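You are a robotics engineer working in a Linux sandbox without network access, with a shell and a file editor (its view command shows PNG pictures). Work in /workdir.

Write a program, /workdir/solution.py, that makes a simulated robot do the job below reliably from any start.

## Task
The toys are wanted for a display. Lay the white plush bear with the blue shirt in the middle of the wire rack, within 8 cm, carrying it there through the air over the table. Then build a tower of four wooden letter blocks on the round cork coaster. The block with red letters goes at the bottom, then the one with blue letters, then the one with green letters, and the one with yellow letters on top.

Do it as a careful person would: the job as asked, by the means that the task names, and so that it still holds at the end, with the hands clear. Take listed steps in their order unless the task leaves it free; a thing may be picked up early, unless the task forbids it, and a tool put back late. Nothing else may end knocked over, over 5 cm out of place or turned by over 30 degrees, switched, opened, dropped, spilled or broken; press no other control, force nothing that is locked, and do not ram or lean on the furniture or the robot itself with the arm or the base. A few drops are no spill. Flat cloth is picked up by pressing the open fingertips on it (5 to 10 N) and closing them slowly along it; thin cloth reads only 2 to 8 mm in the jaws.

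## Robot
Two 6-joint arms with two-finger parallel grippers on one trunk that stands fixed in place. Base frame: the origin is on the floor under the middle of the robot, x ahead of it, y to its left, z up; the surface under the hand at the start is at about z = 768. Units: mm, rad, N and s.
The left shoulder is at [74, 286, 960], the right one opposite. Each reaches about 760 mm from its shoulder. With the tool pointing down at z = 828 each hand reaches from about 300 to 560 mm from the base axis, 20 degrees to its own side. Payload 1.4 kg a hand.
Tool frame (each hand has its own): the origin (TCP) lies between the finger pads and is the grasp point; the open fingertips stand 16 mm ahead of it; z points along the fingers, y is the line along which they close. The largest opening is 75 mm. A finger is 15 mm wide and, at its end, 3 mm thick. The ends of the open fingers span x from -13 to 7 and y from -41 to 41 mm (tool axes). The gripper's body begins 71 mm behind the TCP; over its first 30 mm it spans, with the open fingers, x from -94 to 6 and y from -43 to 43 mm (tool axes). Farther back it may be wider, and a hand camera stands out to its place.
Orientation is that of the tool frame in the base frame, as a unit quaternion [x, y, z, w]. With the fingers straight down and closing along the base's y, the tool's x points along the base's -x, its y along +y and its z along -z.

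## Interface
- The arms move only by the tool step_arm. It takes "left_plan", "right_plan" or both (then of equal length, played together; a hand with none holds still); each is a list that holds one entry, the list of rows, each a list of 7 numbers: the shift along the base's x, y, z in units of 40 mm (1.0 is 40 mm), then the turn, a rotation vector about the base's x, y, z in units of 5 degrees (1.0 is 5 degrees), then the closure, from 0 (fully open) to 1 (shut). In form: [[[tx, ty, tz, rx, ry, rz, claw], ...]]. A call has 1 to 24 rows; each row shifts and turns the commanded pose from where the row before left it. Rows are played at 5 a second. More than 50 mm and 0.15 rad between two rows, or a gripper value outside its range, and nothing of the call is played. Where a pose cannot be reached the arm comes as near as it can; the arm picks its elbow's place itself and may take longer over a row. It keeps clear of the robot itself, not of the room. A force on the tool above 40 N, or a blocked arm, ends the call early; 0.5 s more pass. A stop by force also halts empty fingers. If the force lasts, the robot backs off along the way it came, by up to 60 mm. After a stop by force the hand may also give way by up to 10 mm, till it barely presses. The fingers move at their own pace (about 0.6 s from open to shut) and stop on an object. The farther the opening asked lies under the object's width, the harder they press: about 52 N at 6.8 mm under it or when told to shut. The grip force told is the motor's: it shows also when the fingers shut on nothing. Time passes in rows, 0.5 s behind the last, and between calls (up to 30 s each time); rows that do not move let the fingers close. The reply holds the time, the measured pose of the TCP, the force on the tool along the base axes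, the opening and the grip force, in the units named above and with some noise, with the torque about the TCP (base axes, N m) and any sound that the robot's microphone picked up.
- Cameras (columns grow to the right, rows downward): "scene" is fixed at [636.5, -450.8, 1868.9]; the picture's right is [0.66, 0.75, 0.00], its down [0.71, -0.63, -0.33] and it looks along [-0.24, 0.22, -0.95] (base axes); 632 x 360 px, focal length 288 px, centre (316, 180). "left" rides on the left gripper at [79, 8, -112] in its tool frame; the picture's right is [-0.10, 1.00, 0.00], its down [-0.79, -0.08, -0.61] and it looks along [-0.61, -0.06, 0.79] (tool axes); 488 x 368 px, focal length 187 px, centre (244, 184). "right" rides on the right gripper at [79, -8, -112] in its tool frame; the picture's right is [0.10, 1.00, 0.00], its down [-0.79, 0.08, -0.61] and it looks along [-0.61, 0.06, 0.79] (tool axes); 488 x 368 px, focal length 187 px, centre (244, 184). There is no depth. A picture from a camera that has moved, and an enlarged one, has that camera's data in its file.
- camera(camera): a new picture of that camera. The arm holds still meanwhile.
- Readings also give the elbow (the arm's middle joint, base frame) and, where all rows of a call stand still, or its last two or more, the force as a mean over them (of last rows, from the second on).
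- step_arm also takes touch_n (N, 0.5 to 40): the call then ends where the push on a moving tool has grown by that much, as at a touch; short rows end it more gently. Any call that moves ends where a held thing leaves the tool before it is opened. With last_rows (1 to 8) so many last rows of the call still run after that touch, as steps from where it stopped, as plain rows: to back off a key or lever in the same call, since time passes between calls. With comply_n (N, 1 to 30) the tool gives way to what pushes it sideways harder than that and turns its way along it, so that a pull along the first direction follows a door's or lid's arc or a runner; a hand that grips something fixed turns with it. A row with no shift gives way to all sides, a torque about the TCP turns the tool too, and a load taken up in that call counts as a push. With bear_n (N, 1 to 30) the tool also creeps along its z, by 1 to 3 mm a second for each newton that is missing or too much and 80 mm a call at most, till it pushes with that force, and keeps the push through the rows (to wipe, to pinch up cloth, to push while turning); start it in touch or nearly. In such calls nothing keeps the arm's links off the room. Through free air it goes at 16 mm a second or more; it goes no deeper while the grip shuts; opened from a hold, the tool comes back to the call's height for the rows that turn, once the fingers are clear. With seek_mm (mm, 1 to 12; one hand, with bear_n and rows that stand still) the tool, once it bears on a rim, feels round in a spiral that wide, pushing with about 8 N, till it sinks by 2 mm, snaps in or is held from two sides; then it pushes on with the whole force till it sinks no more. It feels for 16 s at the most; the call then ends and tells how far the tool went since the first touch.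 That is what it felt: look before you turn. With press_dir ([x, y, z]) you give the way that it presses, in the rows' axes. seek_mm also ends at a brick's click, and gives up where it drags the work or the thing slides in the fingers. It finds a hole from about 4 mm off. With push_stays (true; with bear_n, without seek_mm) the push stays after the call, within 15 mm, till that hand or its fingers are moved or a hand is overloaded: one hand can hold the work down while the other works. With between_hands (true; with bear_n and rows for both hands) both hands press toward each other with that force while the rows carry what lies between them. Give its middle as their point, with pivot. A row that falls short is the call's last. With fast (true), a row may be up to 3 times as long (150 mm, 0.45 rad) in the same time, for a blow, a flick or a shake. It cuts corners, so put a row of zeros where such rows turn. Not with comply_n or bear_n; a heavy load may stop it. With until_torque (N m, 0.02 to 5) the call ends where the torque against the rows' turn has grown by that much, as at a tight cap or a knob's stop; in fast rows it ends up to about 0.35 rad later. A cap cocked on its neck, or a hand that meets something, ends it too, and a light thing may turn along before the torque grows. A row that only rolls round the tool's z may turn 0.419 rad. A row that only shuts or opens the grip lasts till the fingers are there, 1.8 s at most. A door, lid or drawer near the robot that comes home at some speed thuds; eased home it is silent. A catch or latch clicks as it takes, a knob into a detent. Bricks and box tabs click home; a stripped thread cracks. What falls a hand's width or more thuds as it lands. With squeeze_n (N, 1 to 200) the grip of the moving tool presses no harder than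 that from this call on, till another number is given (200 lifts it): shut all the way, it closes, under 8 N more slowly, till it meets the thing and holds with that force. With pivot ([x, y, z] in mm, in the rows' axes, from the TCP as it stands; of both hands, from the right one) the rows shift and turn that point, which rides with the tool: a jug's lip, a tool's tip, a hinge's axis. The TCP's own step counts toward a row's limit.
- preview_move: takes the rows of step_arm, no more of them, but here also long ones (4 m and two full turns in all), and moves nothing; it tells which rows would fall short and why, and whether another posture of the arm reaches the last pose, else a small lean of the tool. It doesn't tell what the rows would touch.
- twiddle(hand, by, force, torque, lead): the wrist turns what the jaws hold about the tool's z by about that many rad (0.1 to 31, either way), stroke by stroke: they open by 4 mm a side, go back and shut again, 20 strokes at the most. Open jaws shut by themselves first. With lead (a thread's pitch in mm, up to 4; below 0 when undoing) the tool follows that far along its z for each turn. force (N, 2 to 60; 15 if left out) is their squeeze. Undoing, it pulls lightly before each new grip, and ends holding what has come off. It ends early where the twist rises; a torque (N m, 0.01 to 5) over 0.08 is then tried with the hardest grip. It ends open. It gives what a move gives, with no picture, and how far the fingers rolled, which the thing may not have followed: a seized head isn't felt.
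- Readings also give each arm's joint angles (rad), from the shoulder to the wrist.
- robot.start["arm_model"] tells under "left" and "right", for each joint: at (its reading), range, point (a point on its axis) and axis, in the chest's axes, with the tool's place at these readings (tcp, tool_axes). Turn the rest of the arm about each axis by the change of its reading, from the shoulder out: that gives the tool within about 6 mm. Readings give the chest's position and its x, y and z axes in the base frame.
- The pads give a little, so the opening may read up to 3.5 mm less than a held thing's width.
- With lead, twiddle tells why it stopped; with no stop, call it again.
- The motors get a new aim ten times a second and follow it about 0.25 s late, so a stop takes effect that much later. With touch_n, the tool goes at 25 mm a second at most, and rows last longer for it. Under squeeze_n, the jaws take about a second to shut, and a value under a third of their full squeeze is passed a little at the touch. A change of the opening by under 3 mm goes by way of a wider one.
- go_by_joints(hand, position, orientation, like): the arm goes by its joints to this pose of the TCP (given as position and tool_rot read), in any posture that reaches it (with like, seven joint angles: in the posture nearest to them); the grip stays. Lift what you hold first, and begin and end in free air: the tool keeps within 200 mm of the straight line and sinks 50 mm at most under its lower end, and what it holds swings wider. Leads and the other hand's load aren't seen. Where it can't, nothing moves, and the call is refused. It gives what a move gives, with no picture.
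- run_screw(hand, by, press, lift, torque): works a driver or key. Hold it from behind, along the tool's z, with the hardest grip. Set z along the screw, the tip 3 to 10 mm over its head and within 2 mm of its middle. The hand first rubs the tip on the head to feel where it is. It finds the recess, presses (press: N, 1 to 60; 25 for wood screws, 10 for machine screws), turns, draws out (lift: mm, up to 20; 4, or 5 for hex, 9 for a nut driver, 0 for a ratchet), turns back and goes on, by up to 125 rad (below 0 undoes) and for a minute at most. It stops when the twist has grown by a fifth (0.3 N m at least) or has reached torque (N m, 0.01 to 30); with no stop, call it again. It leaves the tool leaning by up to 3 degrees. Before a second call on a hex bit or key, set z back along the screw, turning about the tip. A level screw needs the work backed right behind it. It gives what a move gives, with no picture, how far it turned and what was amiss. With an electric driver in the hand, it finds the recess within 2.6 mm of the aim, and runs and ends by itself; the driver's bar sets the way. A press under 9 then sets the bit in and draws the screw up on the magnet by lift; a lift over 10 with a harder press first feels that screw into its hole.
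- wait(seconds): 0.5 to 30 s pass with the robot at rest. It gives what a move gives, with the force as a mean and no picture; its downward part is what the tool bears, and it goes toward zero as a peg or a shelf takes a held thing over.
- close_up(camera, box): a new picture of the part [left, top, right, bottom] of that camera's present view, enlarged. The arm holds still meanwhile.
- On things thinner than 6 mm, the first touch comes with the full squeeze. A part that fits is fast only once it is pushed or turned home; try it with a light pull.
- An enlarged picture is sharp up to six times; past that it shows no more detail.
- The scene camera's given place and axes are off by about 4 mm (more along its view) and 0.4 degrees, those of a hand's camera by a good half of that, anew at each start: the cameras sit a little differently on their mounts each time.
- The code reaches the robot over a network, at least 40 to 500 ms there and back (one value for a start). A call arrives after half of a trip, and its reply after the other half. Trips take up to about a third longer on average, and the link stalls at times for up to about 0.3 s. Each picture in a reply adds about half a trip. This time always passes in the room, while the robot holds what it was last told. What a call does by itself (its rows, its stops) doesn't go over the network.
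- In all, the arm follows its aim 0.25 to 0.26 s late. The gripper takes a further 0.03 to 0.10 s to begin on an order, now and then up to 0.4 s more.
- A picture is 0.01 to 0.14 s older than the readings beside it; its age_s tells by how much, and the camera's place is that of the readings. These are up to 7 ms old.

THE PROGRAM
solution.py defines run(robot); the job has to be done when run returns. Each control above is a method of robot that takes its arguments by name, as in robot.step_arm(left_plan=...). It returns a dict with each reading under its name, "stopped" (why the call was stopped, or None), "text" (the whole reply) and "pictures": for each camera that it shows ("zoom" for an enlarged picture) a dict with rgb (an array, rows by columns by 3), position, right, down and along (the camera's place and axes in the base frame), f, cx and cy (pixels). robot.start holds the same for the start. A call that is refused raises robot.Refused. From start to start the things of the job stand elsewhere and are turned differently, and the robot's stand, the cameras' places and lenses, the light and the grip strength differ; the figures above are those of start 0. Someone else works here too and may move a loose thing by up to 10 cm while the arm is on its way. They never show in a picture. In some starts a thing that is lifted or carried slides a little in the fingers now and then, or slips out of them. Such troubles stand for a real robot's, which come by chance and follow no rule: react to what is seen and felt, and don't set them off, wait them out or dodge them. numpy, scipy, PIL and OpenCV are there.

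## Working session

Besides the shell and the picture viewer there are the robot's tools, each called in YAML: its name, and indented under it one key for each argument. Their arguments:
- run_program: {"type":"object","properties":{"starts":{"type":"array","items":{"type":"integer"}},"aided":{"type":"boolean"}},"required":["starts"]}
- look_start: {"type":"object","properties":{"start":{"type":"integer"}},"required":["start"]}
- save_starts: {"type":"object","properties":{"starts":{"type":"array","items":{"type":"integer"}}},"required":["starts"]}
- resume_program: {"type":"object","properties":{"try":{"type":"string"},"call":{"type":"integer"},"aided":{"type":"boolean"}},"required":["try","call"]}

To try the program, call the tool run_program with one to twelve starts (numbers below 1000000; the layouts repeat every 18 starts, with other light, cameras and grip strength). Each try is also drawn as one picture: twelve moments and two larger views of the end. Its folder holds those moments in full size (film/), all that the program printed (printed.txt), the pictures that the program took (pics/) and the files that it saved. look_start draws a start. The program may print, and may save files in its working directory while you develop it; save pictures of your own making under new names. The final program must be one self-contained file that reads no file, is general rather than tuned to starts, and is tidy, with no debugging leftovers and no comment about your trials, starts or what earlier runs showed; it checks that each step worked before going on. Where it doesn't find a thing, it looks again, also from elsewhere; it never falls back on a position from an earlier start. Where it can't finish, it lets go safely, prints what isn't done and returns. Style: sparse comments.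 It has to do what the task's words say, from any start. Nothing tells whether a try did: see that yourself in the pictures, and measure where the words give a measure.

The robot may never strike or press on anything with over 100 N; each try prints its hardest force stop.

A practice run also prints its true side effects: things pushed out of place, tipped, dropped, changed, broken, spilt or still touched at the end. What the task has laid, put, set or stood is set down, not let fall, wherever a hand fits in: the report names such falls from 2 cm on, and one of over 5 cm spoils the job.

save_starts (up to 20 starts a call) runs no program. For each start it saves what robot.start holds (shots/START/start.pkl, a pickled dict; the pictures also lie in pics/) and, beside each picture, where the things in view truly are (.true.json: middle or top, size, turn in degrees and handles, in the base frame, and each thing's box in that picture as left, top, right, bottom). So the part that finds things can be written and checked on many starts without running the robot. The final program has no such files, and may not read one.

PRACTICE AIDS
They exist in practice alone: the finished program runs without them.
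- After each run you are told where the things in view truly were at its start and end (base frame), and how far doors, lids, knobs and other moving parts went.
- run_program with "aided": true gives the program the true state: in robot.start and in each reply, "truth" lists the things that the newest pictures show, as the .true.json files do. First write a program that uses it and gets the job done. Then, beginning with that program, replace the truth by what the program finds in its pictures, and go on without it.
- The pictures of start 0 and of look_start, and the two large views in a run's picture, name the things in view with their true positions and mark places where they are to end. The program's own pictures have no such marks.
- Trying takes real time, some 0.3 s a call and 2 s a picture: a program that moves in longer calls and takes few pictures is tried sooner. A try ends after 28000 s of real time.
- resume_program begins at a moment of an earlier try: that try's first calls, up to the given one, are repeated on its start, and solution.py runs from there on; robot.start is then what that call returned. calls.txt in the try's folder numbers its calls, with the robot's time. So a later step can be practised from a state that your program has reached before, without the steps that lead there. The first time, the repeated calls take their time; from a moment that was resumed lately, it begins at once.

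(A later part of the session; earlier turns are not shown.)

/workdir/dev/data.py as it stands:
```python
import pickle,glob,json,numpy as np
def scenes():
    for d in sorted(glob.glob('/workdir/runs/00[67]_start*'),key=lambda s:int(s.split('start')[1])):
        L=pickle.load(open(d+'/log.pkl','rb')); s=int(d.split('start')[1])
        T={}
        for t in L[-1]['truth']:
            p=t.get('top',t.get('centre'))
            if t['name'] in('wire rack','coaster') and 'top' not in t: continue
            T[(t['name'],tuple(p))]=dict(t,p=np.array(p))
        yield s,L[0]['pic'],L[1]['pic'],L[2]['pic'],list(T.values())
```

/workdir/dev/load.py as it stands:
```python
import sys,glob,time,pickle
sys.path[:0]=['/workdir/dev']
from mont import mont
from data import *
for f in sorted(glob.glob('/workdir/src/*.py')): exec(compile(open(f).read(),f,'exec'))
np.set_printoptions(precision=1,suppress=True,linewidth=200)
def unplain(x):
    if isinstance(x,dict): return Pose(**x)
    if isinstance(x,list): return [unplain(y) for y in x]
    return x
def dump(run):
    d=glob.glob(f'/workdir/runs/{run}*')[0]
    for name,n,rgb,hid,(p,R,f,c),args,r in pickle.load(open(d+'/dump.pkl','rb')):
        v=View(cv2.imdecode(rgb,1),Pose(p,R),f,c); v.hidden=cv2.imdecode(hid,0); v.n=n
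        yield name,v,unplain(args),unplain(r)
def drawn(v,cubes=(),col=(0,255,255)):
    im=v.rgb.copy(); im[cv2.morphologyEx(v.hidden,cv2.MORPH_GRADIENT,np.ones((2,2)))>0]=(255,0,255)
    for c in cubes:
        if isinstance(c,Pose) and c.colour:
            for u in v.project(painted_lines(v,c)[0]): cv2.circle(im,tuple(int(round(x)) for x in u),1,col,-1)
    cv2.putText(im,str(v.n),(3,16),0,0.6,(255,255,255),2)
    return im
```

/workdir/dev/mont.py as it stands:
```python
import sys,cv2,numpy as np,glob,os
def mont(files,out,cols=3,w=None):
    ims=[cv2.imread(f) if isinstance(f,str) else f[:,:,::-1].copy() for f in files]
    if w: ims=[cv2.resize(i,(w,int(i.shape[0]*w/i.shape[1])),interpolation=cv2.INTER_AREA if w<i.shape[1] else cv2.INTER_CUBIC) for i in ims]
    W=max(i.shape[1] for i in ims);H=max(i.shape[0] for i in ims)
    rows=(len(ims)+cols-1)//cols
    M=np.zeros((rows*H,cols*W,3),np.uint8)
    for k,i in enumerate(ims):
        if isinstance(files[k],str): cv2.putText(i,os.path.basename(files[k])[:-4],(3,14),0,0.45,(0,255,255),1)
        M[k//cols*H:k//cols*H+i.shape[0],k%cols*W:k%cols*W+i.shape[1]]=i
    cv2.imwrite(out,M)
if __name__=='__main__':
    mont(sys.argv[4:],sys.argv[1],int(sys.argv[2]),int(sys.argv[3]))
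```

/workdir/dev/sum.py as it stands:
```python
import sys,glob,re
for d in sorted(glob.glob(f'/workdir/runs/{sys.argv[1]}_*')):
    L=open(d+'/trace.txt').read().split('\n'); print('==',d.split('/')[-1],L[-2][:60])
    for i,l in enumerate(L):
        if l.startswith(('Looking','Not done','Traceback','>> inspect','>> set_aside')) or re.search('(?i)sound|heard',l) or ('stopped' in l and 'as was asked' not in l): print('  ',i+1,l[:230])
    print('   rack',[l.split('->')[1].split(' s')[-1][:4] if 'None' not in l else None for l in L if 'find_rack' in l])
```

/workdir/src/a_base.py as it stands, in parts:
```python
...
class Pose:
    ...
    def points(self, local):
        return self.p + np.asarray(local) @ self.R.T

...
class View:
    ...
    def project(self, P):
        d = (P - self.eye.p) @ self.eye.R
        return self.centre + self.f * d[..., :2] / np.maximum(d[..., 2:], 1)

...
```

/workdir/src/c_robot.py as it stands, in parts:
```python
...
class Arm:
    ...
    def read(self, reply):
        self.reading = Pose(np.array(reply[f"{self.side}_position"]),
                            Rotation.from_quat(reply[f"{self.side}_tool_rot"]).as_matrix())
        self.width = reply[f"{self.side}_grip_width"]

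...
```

run_program:
  starts: [43,44,45,46,47,48,49,50,51,52,53,59]

```text
start 43: the program ran to its end; ended at 322 s after 229 calls; force stops 0; side effects: none; picture: runs/012_start43/film.png
truly, at the start (base frame, mm): plush toy middle [387.0, -203.0, 797.0]; wire rack top [441.0, -510.0, 778.0], turned -142.0 degrees; letter block middle [334.0, 159.0, 785.0], turned 166.0 degrees; coaster top [367.0, -47.0, 774.0], turned -71.0 degrees; letter block middle [515.0, -134.0, 785.0], turned 40.0 degrees; letter block middle [462.0, 102.0, 785.0], turned 120.0 degrees; letter block middle [489.0, 23.0, 785.0], turned 173.0 degrees; coaster middle [367.0, -47.0, 771.0], turned -71.0 degrees; wire rack middle [441.0, -510.0, 823.0], turned -143.0 degrees
truly, at the end (base frame, mm): plush toy middle [441.0, -488.0, 803.0]; wire rack top [441.0, -510.0, 778.0], turned -142.0 degrees; letter block middle [369.0, -47.0, 791.0], turned 132.0 degrees; coaster top [367.0, -47.0, 774.0], turned -71.0 degrees; letter block middle [369.0, -46.0, 859.0], turned 132.0 degrees; letter block middle [371.0, -47.0, 893.0], turned 132.0 degrees; wire rack middle [441.0, -510.0, 823.0], turned -143.0 degrees
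truly, parts that move: latch of network plug A turns from 0 (shut) to 4 (open) degrees: -0 at the start, -0 to -0 on the way, -0 at the end
Looking again: the yellow block is not seen in the fingers.
Done: the bear lies in the rack and the tower stands on the coaster.
real 646 s, cpu 80 s, 137 pictures

start 44: the program ran to its end; ended at 311 s after 186 calls; force stops 0; side effects: none; picture: runs/012_start44/film.png
truly, at the start (base frame, mm): plush toy middle [337.0, -203.0, 797.0]; wire rack top [418.0, -591.0, 778.0], turned 178.0 degrees; letter block middle [270.0, 115.0, 785.0], turned 7.0 degrees; coaster top [280.0, -41.0, 774.0], turned 114.0 degrees; letter block middle [482.0, -52.0, 785.0], turned 50.0 degrees; letter block middle [334.0, 104.0, 785.0], turned -177.0 degrees; letter block middle [475.0, 21.0, 785.0], turned 117.0 degrees; coaster middle [280.0, -41.0, 771.0], turned 114.0 degrees
truly, at the end (base frame, mm): plush toy middle [416.0, -573.0, 805.0]; letter block middle [279.0, -44.0, 791.0], turned -59.0 degrees; coaster top [280.0, -41.0, 774.0], turned 114.0 degrees; letter block middle [279.0, -43.0, 825.0], turned 121.0 degrees; letter block middle [278.0, -43.0, 859.0], turned 121.0 degrees; letter block middle [280.0, -44.0, 893.0], turned 121.0 degrees; wire rack middle [418.0, -591.0, 823.0], turned 176.0 degrees
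truly, parts that move: latch of network plug A turns from 0 (shut) to 4 (open) degrees: -0 at the start, -0 to -0 on the way, -0 at the end
Done: the bear lies in the rack and the tower stands on the coaster.
real 665 s, cpu 71 s, 113 pictures

start 45: the program ran to its end; ended at 260 s after 206 calls; force stops 0; side effects: none; picture: runs/012_start45/film.png
truly, at the start (base frame, mm): plush toy middle [337.0, -253.0, 797.0]; wire rack top [398.0, -540.0, 778.0], turned 80.0 degrees; letter block middle [373.0, 196.0, 785.0], turned -17.0 degrees; coaster top [314.0, -16.0, 774.0], turned 103.0 degrees; letter block middle [424.0, -142.0, 785.0], turned 39.0 degrees; letter block middle [434.0, 116.0, 785.0], turned 35.0 degrees; letter block middle [454.0, 38.0, 785.0], turned 81.0 degrees; coaster middle [314.0, -16.0, 771.0], turned 103.0 degrees; wire rack middle [398.0, -540.0, 823.0], turned 79.0 degrees
truly, at the end (base frame, mm): plush toy middle [415.0, -534.0, 806.0]; wire rack top [398.0, -540.0, 778.0], turned 80.0 degrees; letter block middle [316.0, -18.0, 791.0], turned -51.0 degrees; coaster top [314.0, -16.0, 774.0], turned 103.0 degrees; letter block middle [315.0, -18.0, 825.0], turned 39.0 degrees; letter block middle [316.0, -19.0, 859.0], turned 39.0 degrees; letter block middle [318.0, -19.0, 893.0], turned 39.0 degrees; wire rack middle [398.0, -540.0, 823.0], turned 79.0 degrees
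Done: the bear lies in the rack and the tower stands on the coaster.
real 587 s, cpu 68 s, 122 pictures

start 46: the program ran to its end; ended at 328 s after 233 calls; force stops 0; side effects: none; picture: runs/012_start46/film.png
truly, at the start (base frame, mm): plush toy middle [287.0, -253.0, 797.0]; wire rack top [456.0, -557.0, 778.0], turned 113.0 degrees; letter block middle [292.0, 75.0, 785.0], turned 90.0 degrees; coaster top [249.0, -84.0, 774.0], turned -37.0 degrees; letter block middle [422.0, -188.0, 785.0], turned -25.0 degrees; letter block middle [348.0, 82.0, 785.0], turned -2.0 degrees; letter block middle [406.0, -11.0, 785.0], turned 81.0 degrees; coaster middle [249.0, -84.0, 771.0], turned -37.0 degrees; wire rack middle [456.0, -557.0, 823.0], turned 111.0 degrees; network plug A middle [711.0, -107.0, 774.0], turned 110.0 degrees
truly, at the end (base frame, mm): plush toy middle [474.0, -540.0, 804.0]; wire rack top [456.0, -557.0, 778.0], turned 113.0 degrees; letter block middle [250.0, -87.0, 791.0], turned 27.0 degrees; coaster top [249.0, -84.0, 774.0], turned -37.0 degrees; letter block middle [250.0, -85.0, 825.0], turned 27.0 degrees; letter block middle [251.0, -85.0, 859.0], turned -63.0 degrees; letter block middle [252.0, -85.0, 893.0], turned 27.0 degrees; wire rack middle [456.0, -557.0, 823.0], turned 111.0 degrees
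Looking again: the bear has moved.
Done: the bear lies in the rack and the tower stands on the coaster.
real 682 s, cpu 98 s, 137 pictures

start 47: the program ran to its end; ended at 545 s after 300 calls; force stops 0; side effects: none; picture: runs/012_start47/film.png
truly, at the start (base frame, mm): plush toy middle [337.0, -253.0, 797.0]; wire rack top [373.0, -536.0, 778.0], turned 174.0 degrees; letter block middle [366.0, 129.0, 785.0], turned 99.0 degrees; coaster top [324.0, -110.0, 774.0], turned 8.0 degrees; letter block middle [448.0, -188.0, 785.0], turned 95.0 degrees; letter block middle [419.0, 49.0, 785.0], turned -127.0 degrees; letter block middle [494.0, 2.0, 785.0], turned 78.0 degrees; coaster middle [324.0, -110.0, 771.0], turned 8.0 degrees; wire rack middle [373.0, -536.0, 823.0], turned 173.0 degrees
truly, at the end (base frame, mm): plush toy middle [320.0, -278.0, 797.0]; wire rack top [373.0, -536.0, 778.0], turned 174.0 degrees; letter block middle [366.0, 129.0, 785.0], turned 99.0 degrees; coaster top [324.0, -110.0, 774.0], turned 8.0 degrees; letter block middle [448.0, -188.0, 785.0], turned 95.0 degrees; letter block middle [419.0, 49.0, 785.0], turned -127.0 degrees; letter block middle [494.0, 2.0, 785.0], turned 78.0 degrees; wire rack middle [373.0, -536.0, 823.0], turned 173.0 degrees
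Looking again: the rack has moved.
Looking again: the rack has moved.
Looking again: the rack has moved.
Looking again: the rack has moved.
Looking again: the rack has moved.
Looking again: the rack has moved.
Looking again: the rack has moved.
Not done: lay the bear in the rack, stack the red block, stack the blue block, stack the green block, stack the yellow block.
real 1558 s, cpu 177 s, 181 pictures

start 48: the program ran to its end; ended at 436 s after 307 calls; force stops 0; side effects: none; picture: runs/012_start48/film.png
truly, at the start (base frame, mm): plush toy middle [337.0, -303.0, 797.0]; wire rack top [398.0, -647.0, 778.0], turned -17.0 degrees; letter block middle [296.0, 132.0, 785.0], turned -58.0 degrees; coaster top [305.0, -155.0, 774.0], turned 78.0 degrees; letter block middle [422.0, -134.0, 785.0], turned -146.0 degrees; letter block middle [422.0, 0.0, 785.0], turned -37.0 degrees; letter block middle [347.0, -52.0, 785.0], turned 80.0 degrees; coaster middle [305.0, -155.0, 771.0], turned 78.0 degrees; wire rack middle [398.0, -647.0, 823.0], turned -18.0 degrees
truly, at the end (base frame, mm): plush toy middle [384.0, -656.0, 806.0]; wire rack top [398.0, -647.0, 778.0], turned -17.0 degrees; letter block middle [306.0, -157.0, 791.0], turned -63.0 degrees; coaster top [305.0, -155.0, 774.0], turned 78.0 degrees; letter block middle [307.0, -159.0, 825.0], turned -152.0 degrees; letter block middle [309.0, -159.0, 859.0], turned -62.0 degrees; letter block middle [310.0, -159.0, 893.0], turned 118.0 degrees; wire rack middle [398.0, -647.0, 823.0], turned -18.0 degrees
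Looking again: the bear has moved.
Looking again: the bear has moved.
Looking again: the bear has moved.
Done: the bear lies in the rack and the tower stands on the coaster.
real 983 s, cpu 174 s, 198 pictures

start 49: the program ran to its end; ended at 327 s after 213 calls; force stops 0; side effects: none; picture: runs/012_start49/film.png
truly, at the start (base frame, mm): plush toy middle [287.0, -303.0, 797.0]; wire rack top [312.0, -651.0, 778.0], turned 88.0 degrees; letter block middle [249.0, 54.0, 785.0], turned 94.0 degrees; coaster top [277.0, -125.0, 774.0], turned -78.0 degrees; letter block middle [389.0, -263.0, 785.0], turned -67.0 degrees; letter block middle [436.0, -32.0, 785.0], turned 33.0 degrees; letter block middle [371.0, -120.0, 785.0], turned -178.0 degrees; coaster middle [277.0, -125.0, 771.0], turned -78.0 degrees; wire rack middle [312.0, -651.0, 823.0], turned 87.0 degrees
truly, at the end (base frame, mm): plush toy middle [326.0, -625.0, 804.0]; wire rack top [312.0, -651.0, 778.0], turned 88.0 degrees; letter block middle [276.0, -125.0, 791.0], turned 116.0 degrees; coaster top [277.0, -125.0, 774.0], turned -78.0 degrees; letter block middle [275.0, -124.0, 825.0], turned -64.0 degrees; letter block middle [274.0, -126.0, 859.0], turned 26.0 degrees; letter block middle [274.0, -125.0, 893.0], turned -154.0 degrees; wire rack middle [312.0, -651.0, 823.0], turned 87.0 degrees
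Looking again: the red block has moved.
Done: the bear lies in the rack and the tower stands on the coaster.
real 705 s, cpu 77 s, 132 pictures

start 50: the program ran to its end; ended at 260 s after 212 calls; force stops 0; side effects: none; picture: runs/012_start50/film.png
truly, at the start (base frame, mm): plush toy middle [287.0, -203.0, 797.0]; wire rack top [357.0, -556.0, 778.0], turned -29.0 degrees; letter block middle [263.0, 142.0, 785.0], turned -135.0 degrees; coaster top [260.0, 29.0, 774.0], turned -179.0 degrees; letter block middle [318.0, -98.0, 785.0], turned 84.0 degrees; letter block middle [366.0, 209.0, 785.0], turned -128.0 degrees; letter block middle [433.0, 72.0, 785.0], turned 67.0 degrees; coaster middle [260.0, 29.0, 771.0], turned -179.0 degrees; wire rack middle [357.0, -556.0, 823.0], turned -31.0 degrees; network plug A middle [711.0, -57.0, 774.0], turned 110.0 degrees
truly, at the end (base frame, mm): plush toy middle [343.0, -568.0, 806.0]; letter block middle [260.0, 29.0, 791.0], turned -122.0 degrees; coaster top [261.0, 29.0, 774.0], turned -180.0 degrees; letter block middle [261.0, 29.0, 825.0], turned 148.0 degrees; letter block middle [260.0, 27.0, 859.0], turned -122.0 degrees; letter block middle [261.0, 27.0, 893.0], turned 58.0 degrees; wire rack middle [357.0, -556.0, 823.0], turned -31.0 degrees
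Done: the bear lies in the rack and the tower stands on the coaster.
real 621 s, cpu 73 s, 127 pictures

start 51: the program ran to its end; ended at 297 s after 189 calls; force stops 0; side effects: none; picture: runs/012_start51/film.png
truly, at the start (base frame, mm): plush toy middle [337.0, -203.0, 797.0]; wire rack top [439.0, -546.0, 778.0], turned -49.0 degrees; letter block middle [306.0, 236.0, 785.0], turned -46.0 degrees; coaster top [342.0, -19.0, 774.0], turned -151.0 degrees; letter block middle [467.0, -39.0, 785.0], turned -128.0 degrees; letter block middle [404.0, 222.0, 785.0], turned 122.0 degrees; letter block middle [394.0, 104.0, 785.0], turned 55.0 degrees; coaster middle [342.0, -19.0, 771.0], turned -151.0 degrees
truly, at the end (base frame, mm): plush toy middle [450.0, -536.0, 806.0]; wire rack top [439.0, -546.0, 778.0], turned -49.0 degrees; letter block middle [343.0, -21.0, 791.0], turned -47.0 degrees; coaster top [343.0, -20.0, 774.0], turned -150.0 degrees; letter block middle [343.0, -20.0, 825.0], turned -137.0 degrees; letter block middle [343.0, -20.0, 859.0], turned 43.0 degrees; letter block middle [343.0, -21.0, 893.0], turned 43.0 degrees; wire rack middle [439.0, -546.0, 823.0], turned -50.0 degrees
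Done: the bear lies in the rack and the tower stands on the coaster.
real 585 s, cpu 69 s, 113 pictures

start 52: the program ran to its end; ended at 357 s after 241 calls; force stops 0; side effects: none; picture: runs/012_start52/film.png
truly, at the start (base frame, mm): plush toy middle [337.0, -203.0, 797.0]; wire rack top [450.0, -536.0, 778.0], turned 47.0 degrees; letter block middle [393.0, 44.0, 785.0], turned 32.0 degrees; coaster top [276.0, -63.0, 774.0], turned 94.0 degrees; letter block middle [447.0, -111.0, 785.0], turned -90.0 degrees; letter block middle [467.0, 200.0, 785.0], turned -174.0 degrees; letter block middle [463.0, 6.0, 785.0], turned -49.0 degrees; coaster middle [276.0, -63.0, 771.0], turned 94.0 degrees; wire rack middle [450.0, -536.0, 823.0], turned 46.0 degrees
truly, at the end (base frame, mm): plush toy middle [449.0, -523.0, 803.0]; wire rack top [450.0, -536.0, 778.0], turned 47.0 degrees; letter block middle [278.0, -66.0, 791.0], turned 31.0 degrees; coaster top [276.0, -64.0, 774.0], turned 94.0 degrees; letter block middle [282.0, -65.0, 893.0], turned -59.0 degrees; wire rack middle [450.0, -536.0, 823.0], turned 46.0 degrees
truly, parts that move: latch of network plug A turns from 0 (shut) to 4 (open) degrees: -0 at the start, -0 to -0 on the way, -0 at the end
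Looking again: the blue block has moved.
Looking again: the yellow block is not seen in the fingers.
Done: the bear lies in the rack and the tower stands on the coaster.
real 740 s, cpu 82 s, 141 pictures

start 53: the program ran to its end; ended at 603 s after 283 calls; force stops 0; side effects: none; picture: runs/012_start53/film.png
truly, at the start (base frame, mm): plush toy middle [287.0, -203.0, 797.0]; wire rack top [434.0, -454.0, 778.0], turned 180.0 degrees; letter block middle [216.0, 198.0, 785.0], turned -104.0 degrees; coaster top [227.0, 82.0, 774.0], turned -172.0 degrees; letter block middle [394.0, -36.0, 785.0], turned 1.0 degrees; letter block middle [346.0, 145.0, 785.0], turned 69.0 degrees; letter block middle [318.0, 89.0, 785.0], turned -76.0 degrees; coaster middle [227.0, 82.0, 771.0], turned -172.0 degrees; wire rack middle [434.0, -454.0, 823.0], turned 179.0 degrees; network plug A middle [711.0, -57.0, 774.0], turned 110.0 degrees
truly, at the end (base frame, mm): plush toy middle [282.0, -183.0, 797.0]; wire rack top [434.0, -454.0, 778.0], turned 180.0 degrees; letter block middle [216.0, 198.0, 785.0], turned -104.0 degrees; coaster top [227.0, 82.0, 774.0], turned -172.0 degrees; letter block middle [394.0, -36.0, 785.0], turned 1.0 degrees; letter block middle [346.0, 145.0, 785.0], turned 69.0 degrees; letter block middle [318.0, 89.0, 785.0], turned -76.0 degrees; wire rack middle [434.0, -454.0, 823.0], turned 179.0 degrees
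Looking again: the rack has moved.
Looking again: the rack has moved.
Looking again: the rack has moved.
Looking again: the rack has moved.
Looking again: the rack has moved.
Looking again: the rack has moved.
Looking again: the rack has moved.
Not done: lay the bear in the rack, stack the red block, stack the blue block, stack the green block, stack the yellow block.
real 1651 s, cpu 207 s, 168 pictures

start 59: the program ran to its end; ended at 262 s after 196 calls; force stops 0; side effects: none; picture: runs/012_start59/film.png
truly, at the start (base frame, mm): plush toy middle [287.0, -203.0, 797.0]; wire rack top [407.0, -500.0, 778.0], turned -40.0 degrees; letter block middle [208.0, 109.0, 785.0], turned 27.0 degrees; coaster top [243.0, -34.0, 774.0], turned -146.0 degrees; letter block middle [361.0, -63.0, 785.0], turned 1.0 degrees; letter block middle [341.0, 204.0, 785.0], turned 123.0 degrees; letter block middle [389.0, 27.0, 785.0], turned 140.0 degrees; coaster middle [243.0, -34.0, 771.0], turned -146.0 degrees; wire rack middle [407.0, -500.0, 823.0], turned -42.0 degrees
truly, at the end (base frame, mm): plush toy middle [402.0, -481.0, 807.0]; letter block middle [208.0, 109.0, 785.0], turned 27.0 degrees; coaster top [243.0, -34.0, 774.0], turned -146.0 degrees; letter block middle [361.0, -63.0, 785.0], turned 1.0 degrees; letter block middle [341.0, 204.0, 785.0], turned 123.0 degrees; letter block middle [389.0, 27.0, 785.0], turned 140.0 degrees; wire rack middle [407.0, -500.0, 823.0], turned -42.0 degrees
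Looking again: the red block has moved.
Looking again: the red block has moved.
Looking again: the red block has moved.
Looking again: the red block has moved.
Looking again: the red block has moved.
Looking again: the red block has moved.
Looking again: the red block has moved.
Not done: stack the red block, stack the blue block, stack the green block, stack the yellow block.
real 590 s, cpu 67 s, 138 pictures
```

```bash
cd /workdir && grep -n "find_rack" runs/012_start47/trace.txt | head -5 | cut -c1-200;  grep -n "find_rack" runs/012_start53/trace.txt | head -4 | cut -c1-200; echo; awk '/>> stack/{n++} n==1' runs/012_start59/trace.txt | cut -c1-220 | head -30; python3 dev/sum.py 012 | grep rack.\\[ | cut -c1-150; cat dev/show.py
```

```text
5:   find_rack view-1 (130, -900, 730, 400) -> < [ 366. -532.  778.] yaw174 tilt0.0 s0.33>
34:   find_rack view-1 (np.float64(106.0), np.float64(-792.0), np.float64(626.0), np.float64(-272.0)) [13] -> < [ 380. -424.  778.] yaw172 tilt0.0 s0.17>
45:   find_rack view-1 (130, -900, 730, 400) -> < [ 366. -532.  778.] yaw174 tilt0.0 s0.33>
72:   find_rack view-1 (np.float64(106.0), np.float64(-792.0), np.float64(626.0), np.float64(-272.0)) [13] -> < [ 378. -424.  778.] yaw172 tilt0.0 s0.15>
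83:   find_rack view-1 (130, -900, 730, 400) -> < [ 366. -532.  778.] yaw174 tilt0.0 s0.33>
4:   find_rack view-1 (130, -900, 730, 400) -> < [ 430. -458.  778.] yaw0 tilt0.0 s0.32>
32:   find_rack view-1 (np.float64(170.0), np.float64(-718.0), np.float64(690.0), np.float64(-198.0)) [13] -> < [ 432. -348.  778.] yaw-2 tilt0.0 s0.18>
43:   find_rack view-1 (130, -900, 730, 400) -> < [ 430. -458.  778.] yaw0 tilt0.0 s0.32>
71:   find_rack view-1 (np.float64(170.0), np.float64(-718.0), np.float64(690.0), np.float64(-198.0)) [13] -> < [ 432. -348.  778.] yaw-2 tilt0.0 s0.18>

>> stack
   << plan <red [217.3 113.5 785. ] yaw26 tilt0.0 s1.00> [(np.float64(0.0), <red [217.3 113.5 785. ] yaw26 tilt0.0 s1.00>), (np.float64(1.959434878635765e-15), <red [217.3 113.5 785. ] yaw116 tilt0.0 s1.00>), (np.float64
>> take_block left <red [217.3 113.5 785. ] yaw26 tilt0.0 s1.00> Stance(8.8 < [217.3 113.5 791. ] yaw-154 tilt0.0 s0.00> w75)
   #56 move t=92.1 left rows 2 at [71.1, 520.7, 999.3] w 75.1 F [0.5, 1.1, 0.3] 
   #57 move t=97.3 left rows 22 at [216.9, 111.3, 896.1] w 75.1 F [1.1, -0.5, 0.8] 
   seek_standing view40 <red [217.3 113.5 785. ] yaw26 tilt0.0 s1.00> 50 -> <red [203.6 108.6 790.6] yaw27 tilt2.8 s0.76>
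   true_up d [13.7  4.9 -5.6] [ 1.4 -2.4 -0.3] s0.76 shift [ 9.2  2.2 -5.1] twist [-0.2 -2.8  0.3] tool < [226.2 113.  890.7] yaw-154 tilt2.8 s0.00>
   #59 move t=99.8 left rows 6 at [209.2, 112.4, 839.9] w 75.1 F [-0.4, 0.3, 3.6] 
   seek_standing view41 <red [217.3 113.5 785. ] yaw26 tilt0.0 s1.00> 20 -> <red [216.9 112.8 784.5] yaw27 tilt1.0 s0.75>
   true_up d [0.4 0.7 0.5] [-1.  -0.4 -0.4] s0.75 shift [ 9.2  3.8 -4.6] twist [ 0.9 -2.8  0.7] tool < [218.8 116.  835. ] yaw-154 tilt1.0 s0.00>
   #61 move t=101.9 left rows 5 at [207.5, 111.8, 795.8] w 75.1 F [0.1, 0.4, 1.2] 
   seek_standing view42 <red [217.3 113.5 785. ] yaw26 tilt0.0 s1.00> 20 -> None
Looking again: the red block has moved.
>> survey
   #63 move t=108.0 left rows 24 at [93.6, 518.4, 1001.9] w 75.1 F [0.2, -1.9, -3.4] 
   #64 move t=109.3 left rows 3 at [61.7, 516.8, 1004.0] w 75.1 F [1.1, 4.5, 1.8] 
   find_coaster view-1 (130, -420, 670, 400) -> < [252. -28. 774.] yaw0 tilt0.0 s0.81>
   identify view50 < [217.5 113.8 785. ] yaw25 tilt0.0 s0.75> ('red', 'blue', 'green', 'yellow') -> <red [217.5 113.6 787.5] yaw26 tilt0.1 s1.00>
   identify view51 < [350.  208.8 785. ] yaw35 tilt0.0 s0.51> ('red', 'blue', 'green', 'yellow') -> <green [350.1 208.2 788. ] yaw33 tilt0.2 s1.00>
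   identify view52 < [ 335. -410.  785.] yaw50 tilt0.0 s0.41> ('red', 'blue', 'green', 'yellow') -> None
   identify view53 < [397.5  31.2 785. ] yaw50 tilt0.0 s0.39> ('red', 'blue', 'green', 'yellow') -> <yellow [397.2  34.4 811.3] yaw50 tilt2.0 s1.00>
   identify view54 < [370.  -58.7 785. ] yaw0 tilt0.0 s0.37> ('red', 'blue', 'green', 'yellow') -> <blue [369.8 -57.3 790.7] yaw1 tilt0.3 s1.00>
   identify view55 < [ 452.5 -405.   785. ] yaw45 tilt0.0 s0.24> ('red', 'blue', 'green', 'yellow') -> None
   rack ['0.37', '0.20', '0.20', '0.26']
   rack ['0.32', None, None, '0.24']
   rack ['0.35', '0.21', '0.21', '0.25']
   rack ['0.30', '0.30', '0.33', '0.25', '0.22']
   rack ['0.33', '0.17', '0.33', '0.15', '0.33', '0.17', '0.33', '0.17', '0.33', '0.18', '0.33', '0.16', '0.33', '0.16']
   rack ['0.29', '0.17', None, '0.21', '0.21', '0.21', '0.21', '0.19', '0.15', '0.21']
   rack ['0.31', '0.17', None, '0.21']
   rack ['0.33', '0.17', '0.14', '0.25']
   rack ['0.31', '0.15', '0.16', '0.21']
   rack ['0.35', '0.20', '0.16', '0.23']
   rack ['0.32', '0.18', '0.32', '0.18', '0.32', '0.18', '0.32', '0.18', '0.32', '0.17', '0.32', '0.18', '0.32', '0.17']
   rack ['0.32', '0.16', '0.14']
exec(open('dev/load.py').read())
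want=[int(x) for x in sys.argv[2].split(',')]; ims={}
for name,v,a,r in dump(sys.argv[1]):
    if v.n in want: ims[v.n]=drawn(v,[r] if r else a[:1])
mont([ims[k] for k in want if k in ims],'tmp/m.png',4,400)
```

```bash
cd /workdir && python3 dev/show.py 012_start59 40,41,42 && cp tmp/m.png tmp/m1.png; cat > /tmp/r.py <<'E'
exec(open('dev/load.py').read())
ims=[]
for run,k in (('012_start47',2),('012_start53',2),('012_start48',3)):
    L=[(v,a,r) for name,v,a,r in dump(run) if name=='find_rack']
    for v,a,r in L[k-1:k]:
        ims.append(v.rgb)
mont(ims,'tmp/m2.png',3,480)
E
python3 /tmp/r.py
```

```text
(no output)
```

View /workdir/tmp/m1.png

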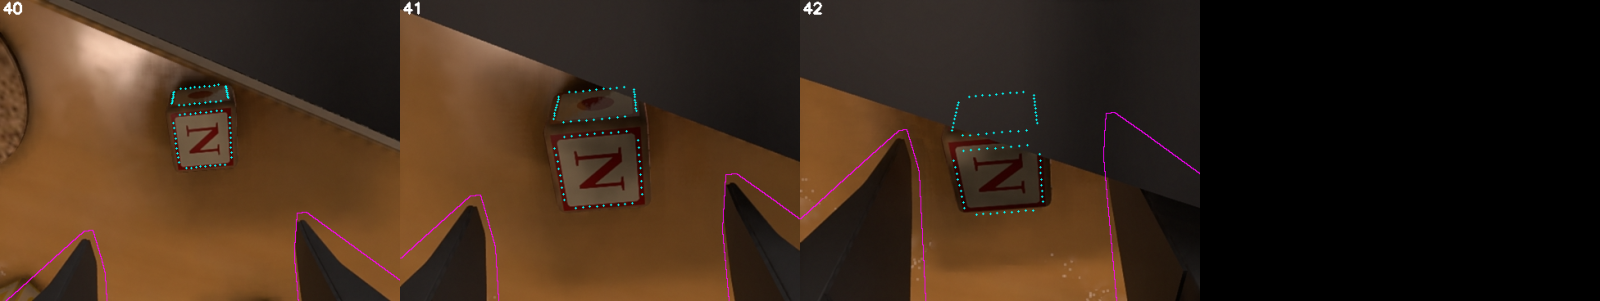

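View /workdir/tmp/m2.png

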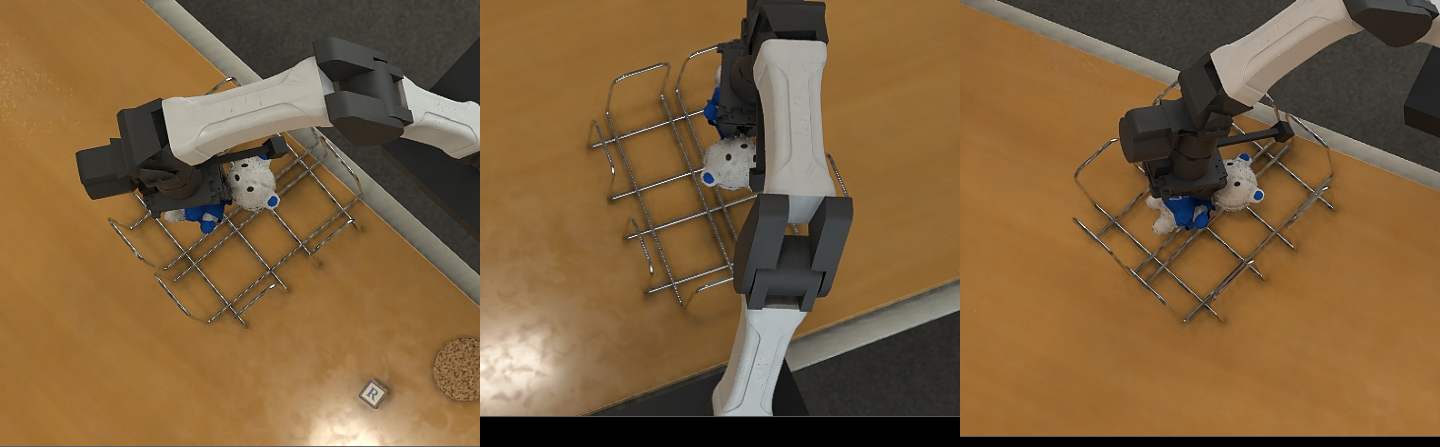

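```bash
cd /workdir && for s in 46 48; do echo == $s; grep -E "find_bear|Looking|>> take_bear|true_up|shows_bear" runs/012_start$s/trace.txt | sed -E 's/\(np.float64.*\)\) //; s/tilt0.0//g' | awk '/>> take_bear/{n++} {print} /shows_bear/{exit}' | cut -c1-170; done; for s in 49 52; do echo == $s; grep -B5 -A9 "block has moved" runs/012_start$s/trace.txt | grep -vE "^   #|coaster" | cut -c1-190; done
```

```text
== 46
   find_bear view-1 (130, -900, 730, 400) -> < [ 288. -252.  798.] yaw48  s1.81>
>> take_bear right < [-5.  0.  0.] yaw180 tilt22.9 s0.00>
   find_bear view14 np.float64(768.0) -> < [ 300. -244.  798.] yaw54  s1.68>
   true_up d [-12.  -8.   0.] [0. 0. 0.] s1.68 shift [-12.  -8.   0.] twist [ 0.  0. -0.] tool < [ 273.  -264.7  929.2] yaw-133 tilt22.5 s0.00>
   find_bear view15 np.float64(768.0) -> < [ 276. -244.  798.] yaw78  s1.57>
Looking again: the bear has moved.
   find_bear view-1 (130, -900, 730, 400) -> < [ 288. -252.  798.] yaw48  s1.80>
>> take_bear right < [-5.  0.  0.] yaw180 tilt22.9 s0.00>
   true_up d [20.1 13.9 -4.2] [ 0.6  1.3 -3.9] s0.94 shift [-4.8 11.8 -4.1] twist [0.2 0.5 4.1] tool < [ 291.7 -237.5  923.2] yaw-137 tilt22.0 s0.00>
   find_bear view30 np.float64(768.0) -> < [ 290. -234.  798.] yaw54  s1.68>
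   true_up d [ -2. -18.   0.] [0. 0. 0.] s1.68 shift [-6.8 -6.2 -4.1] twist [0.2 0.5 4.1] tool < [ 289.6 -255.5  923.2] yaw-137 tilt22.0 s0.00>
   find_bear view31 np.float64(768.0) -> < [ 290. -248.  798.] yaw54  s1.54>
   find_bear view32 np.float64(768.0) -> < [ 278. -240.  798.] yaw72  s1.41>
   shows_bear view33 < [ 288. -252.  798.] yaw48  s1.80> -> True
== 48
   find_bear view-1 (130, -900, 730, 400) -> < [ 338. -314.  798.] yaw54  s1.93>
>> take_bear right < [-5.  0.  0.] yaw180 tilt22.9 s0.00>
   true_up d [ 4.2 -9.7 -2. ] [ 0.3  0.5 -2. ] s0.98 shift [-1.  -7.6 -2.3] twist [0.2 0.  2.1] tool < [ 334.4 -327.6  930.2] yaw-128 tilt22.6 s0.00>
   find_bear view17 np.float64(768.0) -> < [ 342. -304.  798.] yaw54  s1.77>
   true_up d [ -4. -10.   0.] [0. 0. 0.] s1.77 shift [ -5.  -17.6  -2.3] twist [0.2 0.  2.1] tool < [ 330.3 -337.6  930.2] yaw-128 tilt22.6 s0.00>
   find_bear view18 np.float64(768.0) -> < [ 348. -322.  798.] yaw30  s1.63>
   find_bear view19 np.float64(768.0) -> < [ 352. -322.  798.] yaw30  s1.47>
   shows_bear view20 < [ 338. -314.  798.] yaw54  s1.93> -> True
== 49
>> take_block right <red [243.8  53.9 785. ] yaw4 tilt0.0 s1.00> Stance(3.4 < [243.8  53.9 791. ] yaw-176 tilt6.9 s0.00> w75)
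   seek_standing view40 <red [243.8  53.9 785. ] yaw4 tilt0.0 s1.00> 50 -> <red [201.8  20.9 783.1] yaw6 tilt5.5 s0.64>
Looking again: the red block has moved.
>> survey
   identify view48 < [432.5 -32.5 785. ] yaw35 tilt0.0 s0.44> ('red', 'blue', 'green', 'yellow') -> <green [431.2 -34.8 797.8] yaw33 tilt0.2 s1.00>
   identify view49 < [208.8  11.2 785. ] yaw5 tilt0.0 s0.44> ('red', 'blue', 'green', 'yellow') -> <red [211.2   6.8 801.4] yaw6 tilt0.5 s0.76>
   identify view50 < [ 367.5 -120.   785. ] yaw0 tilt0.0 s0.38> ('red', 'blue', 'green', 'yellow') -> <yellow [ 366.4 -125.4  817.1] yaw2 tilt0.8 s1.00>
   identify view51 < [ 386.2 -263.8  785. ] yaw20 tilt0.0 s0.34> ('red', 'blue', 'green', 'yellow') -> <blue [ 385.2 -264.9  804.8] yaw23 tilt0.3 s1.00>
>> stack
== 52
   seek_standing view59 <blue [ 435.9 -101.7  785. ] yaw-1 tilt0.0 s1.00> 50 -> <blue [ 431.7 -103.6  784.3] yaw-1 tilt1.9 s1.00>
   true_up d [4.1 1.9 0.7] [1.6 1.1 0.1] s1.00 shift [-9.   9.3 -6.4] twist [-1.7 -0.8  1. ] tool < [ 443.7 -100.   880.7] yaw179 tilt13.9 s0.00>
   seek_standing view60 <blue [ 435.9 -101.7  785. ] yaw-1 tilt0.0 s1.00> 20 -> None
Looking again: the blue block has moved.
>> survey
   identify view67 < [265.8 -56.1 791. ] yaw35 tilt0.0 s0.52> ('red', 'blue', 'green', 'yellow') -> <red [267.7 -55.9 802.9] yaw31 tilt0.4 s1.00>
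   identify view68 < [457.5 210.  785. ] yaw5 tilt0.0 s0.47> ('red', 'blue', 'green', 'yellow') -> <green [456.9 208.8 794.2] yaw6 tilt0.1 s1.00>
   identify view69 < [452.5  15.  785. ] yaw40 tilt0.0 s0.40> ('red', 'blue', 'green', 'yellow') -> <yellow [452.5  14.9 818.5] yaw40 tilt0.4 s1.00>
   identify view70 < [ 487.5 -128.8  785. ] yaw85 tilt0.0 s0.34> ('red', 'blue', 'green', 'yellow') -> <blue [ 487.  -127.6  800.4] yaw86 tilt0.1 s1.00>
>> stack
   << plan <blue [ 487.3 -128.8  785. ] yaw86 tilt0.0 s1.00> [(np.float64(0.0), <blue [ 487.3 -128.8  785. ] yaw86 tilt0.0 s1.00>), (np.float64(1.959434878635765e-15), <blue [ 487.3 -128.8  
```

```bash
cd /workdir && for s in 43 52; do echo == $s; grep -B14 -A12 "not seen in the fingers" runs/012_start$s/trace.txt | grep -vE "coaster|plan" | cut -c1-200; done
```

```text
== 43
   #166 move t=222.4 left rows 2 at [80.7, 528.7, 995.0] w 75.0 F [0.8, 2.9, 0.8] 
   #167 move t=228.1 left rows 24 at [519.8, 216.7, 903.6] w 75.0 F [-7.9, 2.4, -2.3] 
   #168 move t=230.2 left rows 7 at [497.6, 23.7, 872.7] w 75.0 F [-2.6, 2.4, 0.6] 
   seek_standing view102 <yellow [489.1  18.6 785. ] yaw-8 tilt0.0 s1.00> 50 -> <yellow [487.6  23.4 785.7] yaw-8 tilt1.2 s1.00>
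   true_up d [ 1.5 -4.8 -0.7] [-1.2  0.4  0. ] s1.00 shift [-7.  -9.3  1.7] twist [ 1.4 -2.2 -3.4] tool < [491.6  13.9 874.4] yaw173 tilt35.1 s0.00>
   #170 move t=232.3 left rows 5 at [496.4, 26.9, 833.0] w 75.0 F [1.3, -1.0, 1.8] 
   seek_standing view103 <yellow [489.1  18.6 785. ] yaw-8 tilt0.0 s1.00> 20 -> <yellow [488.8  17.1 784.4] yaw-8 tilt0.3 s1.00>
   true_up d [0.4 1.5 0.6] [-0.1  0.2  0.1] s1.00 shift [-6.4 -7.7  2.3] twist [ 1.5 -1.9 -3.5] tool < [491.1  18.8 835.6] yaw173 tilt35.5 s0.00>
   #172 move t=234.3 left rows 5 at [495.5, 28.6, 787.4] w 75.0 F [2.6, -0.8, 2.6] 
   seek_standing view104 <yellow [489.1  18.6 785. ] yaw-8 tilt0.0 s1.00> 20 -> <yellow [488.6  18.  784.3] yaw-8 tilt0.1 s0.97>
   true_up d [0.5 0.6 0.7] [-0.1  0.1  0. ] s0.97 shift [-5.9 -7.1  3. ] twist [ 1.6 -1.8 -3.6] tool < [490.4  21.2 790.7] yaw173 tilt35.5 s0.00>
   #174 move t=236.3 left rows 4 at [495.3, 29.0, 785.1] w 33.2 F [0.6, 0.5, 2.2] 
>> set_on left <yellow [489.1  18.6 785. ] yaw-8 tilt0.0 s1.00> <green [367.8 -50.4 859. ] yaw-48 tilt0.0 s0.00> <green [367.8 -50.4 893. ] yaw-48 tilt0.0 s0.00>
   #175 move t=239.7 left rows 13 at [376.7, -39.5, 917.0] w 33.2 F [3.7, -4.0, 0.9] 
Looking again: the yellow block is not seen in the fingers.
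   #177 move t=243.4 left rows 12 at [495.7, 26.4, 818.8] w 33.2 F [-3.2, 1.6, 1.7] 
>> lower left < [489.4  21.9 788.1] yaw173 tilt35.5 s0.00>
   #178 move t=244.8 left rows 4 at [495.3, 28.8, 800.8] w 33.2 F [0.0, -1.1, 2.0] 
   #179 move t=247.3 left rows 9 at [495.0, 28.8, 784.8] w 33.2 F [0.7, -1.1, 3.7] 
   #180 move t=248.6 left rows 2 at [495.7, 30.9, 782.3] w 74.9 F [-0.2, 0.0, 1.2] 
>> survey
   #181 move t=254.2 left rows 24 at [329.5, 535.6, 932.6] w 74.9 F [1.9, -0.7, 1.0] 
   #182 move t=257.3 left rows 12 at [76.1, 529.1, 993.2] w 74.9 F [0.9, 3.7, 1.5] 
   identify view112 < [367.9 -50.2 859. ] yaw40 tilt0.0 s0.68> ('red', 'blue', 'green', 'yellow') -> <green [369.  -50.2 864. ] yaw42 tilt0.1 s1.00>
   identify view113 < [488.8  20.  785. ] yaw85 tilt0.0 s0.43> ('red', 'blue', 'green', 'yellow') -> <yellow [489.2  18.7 809.2] yaw83 tilt0.4 s1.00>
   identify view114 < [ 386.2 -403.8  785. ] yaw45 tilt0.0 s0.17> ('red', 'blue', 'green', 'yellow') -> None
>> stack
== 52
   #179 move t=254.9 left rows 2 at [88.5, 527.4, 1004.7] w 74.8 F [-0.1, 2.5, 1.6] 
   #180 move t=260.6 left rows 24 at [498.8, 173.0, 909.8] w 74.8 F [-6.8, 2.8, -2.0] 
   #181 move t=262.5 left rows 6 at [470.8, 20.1, 885.5] w 74.8 F [-2.9, 1.2, 1.2] 
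   seek_standing view107 <yellow [452.4  15.5 785. ] yaw-49 tilt0.0 s1.00> 50 -> <yellow [445.   14.7 783. ] yaw-50 tilt0.2 s1.00>
   true_up d [7.3 0.8 2. ] [ 0.1 -0.1  0.3] s1.00 shift [-10.4  -4.4  -2.2] twist [-0.5 -2.6 -0.5] tool < [460.7  15.6 883.3] yaw131 tilt28.8 s0.00>
   #183 move t=265.0 left rows 6 at [464.0, 21.4, 832.9] w 74.8 F [1.3, -0.4, 2.5] 
   seek_standing view108 <yellow [452.4  15.5 785. ] yaw-49 tilt0.0 s1.00> 20 -> <yellow [452.4  14.1 783.9] yaw-50 tilt0.3 s1.00>
   true_up d [-0.   1.4  1.1] [ 0.3 -0.1  0.1] s1.00 shift [-10.5  -3.3  -1.1] twist [-0.8 -2.4 -0.5] tool < [453.9  17.9 831.8] yaw131 tilt28.8 s0.00>
   #185 move t=267.1 left rows 5 at [463.6, 19.4, 791.0] w 74.8 F [-1.8, 2.0, 1.4] 
   seek_standing view109 <yellow [452.4  15.5 785. ] yaw-49 tilt0.0 s1.00> 20 -> <yellow [451.6  14.4 784.5] yaw-50 tilt0.1 s1.00>
   true_up d [0.7 1.1 0.5] [0.1 0.1 0.2] s1.00 shift [-9.7 -2.2 -0.6] twist [-0.9 -2.3 -0.6] tool < [454.2  17.2 790.5] yaw131 tilt28.2 s0.00>
   #187 move t=269.4 left rows 4 at [463.6, 19.3, 790.9] w 33.2 F [-0.1, -0.2, 0.9] 
>> set_on left <yellow [452.4  15.5 785. ] yaw-49 tilt0.0 s1.00> <green [268.  -53.4 859. ] yaw-60 tilt0.0 s0.00> <green [268.  -53.4 893. ] yaw-60 tilt0.0 s0.00>
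   #188 move t=272.8 left rows 13 at [278.7, -48.4, 925.5] w 33.2 F [3.9, -5.4, 1.8] 
Looking again: the yellow block is not seen in the fingers.
   #190 move t=276.6 left rows 12 at [464.0, 18.3, 827.3] w 33.2 F [1.4, -1.2, 1.0] 
>> lower left < [453.9  17.1 790.3] yaw131 tilt28.3 s0.00>
   #191 move t=278.3 left rows 5 at [463.1, 18.9, 803.6] w 33.2 F [0.6, -0.2, 2.3] 
   #192 move t=280.8 left rows 8 at [464.2, 19.5, 790.9] w 33.2 F [1.4, -1.2, 0.4] stopped in row 8 (left hand): the force on the tool changed by as much as was asked; the commanded pose now lies on t
   #193 move t=282.1 left rows 2 at [463.0, 21.0, 790.6] w 74.7 F [-1.9, 0.6, -0.3] 
>> survey
   #194 move t=287.8 left rows 24 at [303.4, 530.0, 947.9] w 74.7 F [2.0, 2.2, 0.4] 
   #195 move t=290.7 left rows 11 at [81.8, 525.8, 1001.2] w 74.7 F [1.9, 2.7, 2.5] 
   identify view117 < [269.9 -55.4 859. ] yaw30 tilt0.0 s0.61> ('red', 'blue', 'green', 'yellow') -> <green [270.4 -55.1 866.1] yaw30 tilt0.4 s1.00>
   identify view118 < [461.2  21.2 785. ] yaw40 tilt0.0 s0.38> ('red', 'blue', 'green', 'yellow') -> <yellow [460.6  20.5 819.3] yaw40 tilt0.3 s1.00>
>> stack
```

```bash
cd /workdir && cat > /tmp/r.py <<'E'
exec(open('dev/load.py').read())
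ims=[]
for run,ns in (('012_start43',(104,105)),('012_start52',(109,110)),('012_start46',(14,15,31,32)),('012_start48',(17,18,19,20))):
    seen=set()
    for name,v,a,r in dump(run):
        if v.n in ns and v.n not in seen:
            seen.add(v.n); im=drawn(v,[r] if r and name=='seek_standing' else a[:1] if name=='held' else [])
            if name=='find_bear' and r:
                u=v.project(r.points([[0,0,8],[50,0,8]])).astype(int); cv2.arrowedLine(im,tuple(u[0].tolist()),tuple(u[1].tolist()),(255,0,0),2)
            ims.append(im)
mont(ims,'tmp/m.png',4,400)
E
python3 /tmp/r.py; grep -E "find_bear|Looking|>> |shows_bear|move" runs/012_start48/trace.txt | sed -E 's/\(np.float64.*\)\) //; s/tilt0.0//g' | awk '/shows_bear/{n++} n>=1{print} />> stack/{exit}' | grep -v "#" | cut -c1-150
```

```text
   shows_bear view20 < [ 338. -314.  798.] yaw54  s1.93> -> True
   shows_bear view21 < [ 332.4 -313.6  836.1] yaw54 tilt1.4 s0.00> -> True
>> lower right < [ 402.5 -650.4  811. ] yaw134 tilt22.9 s0.00>
>> survey
>> stack
```

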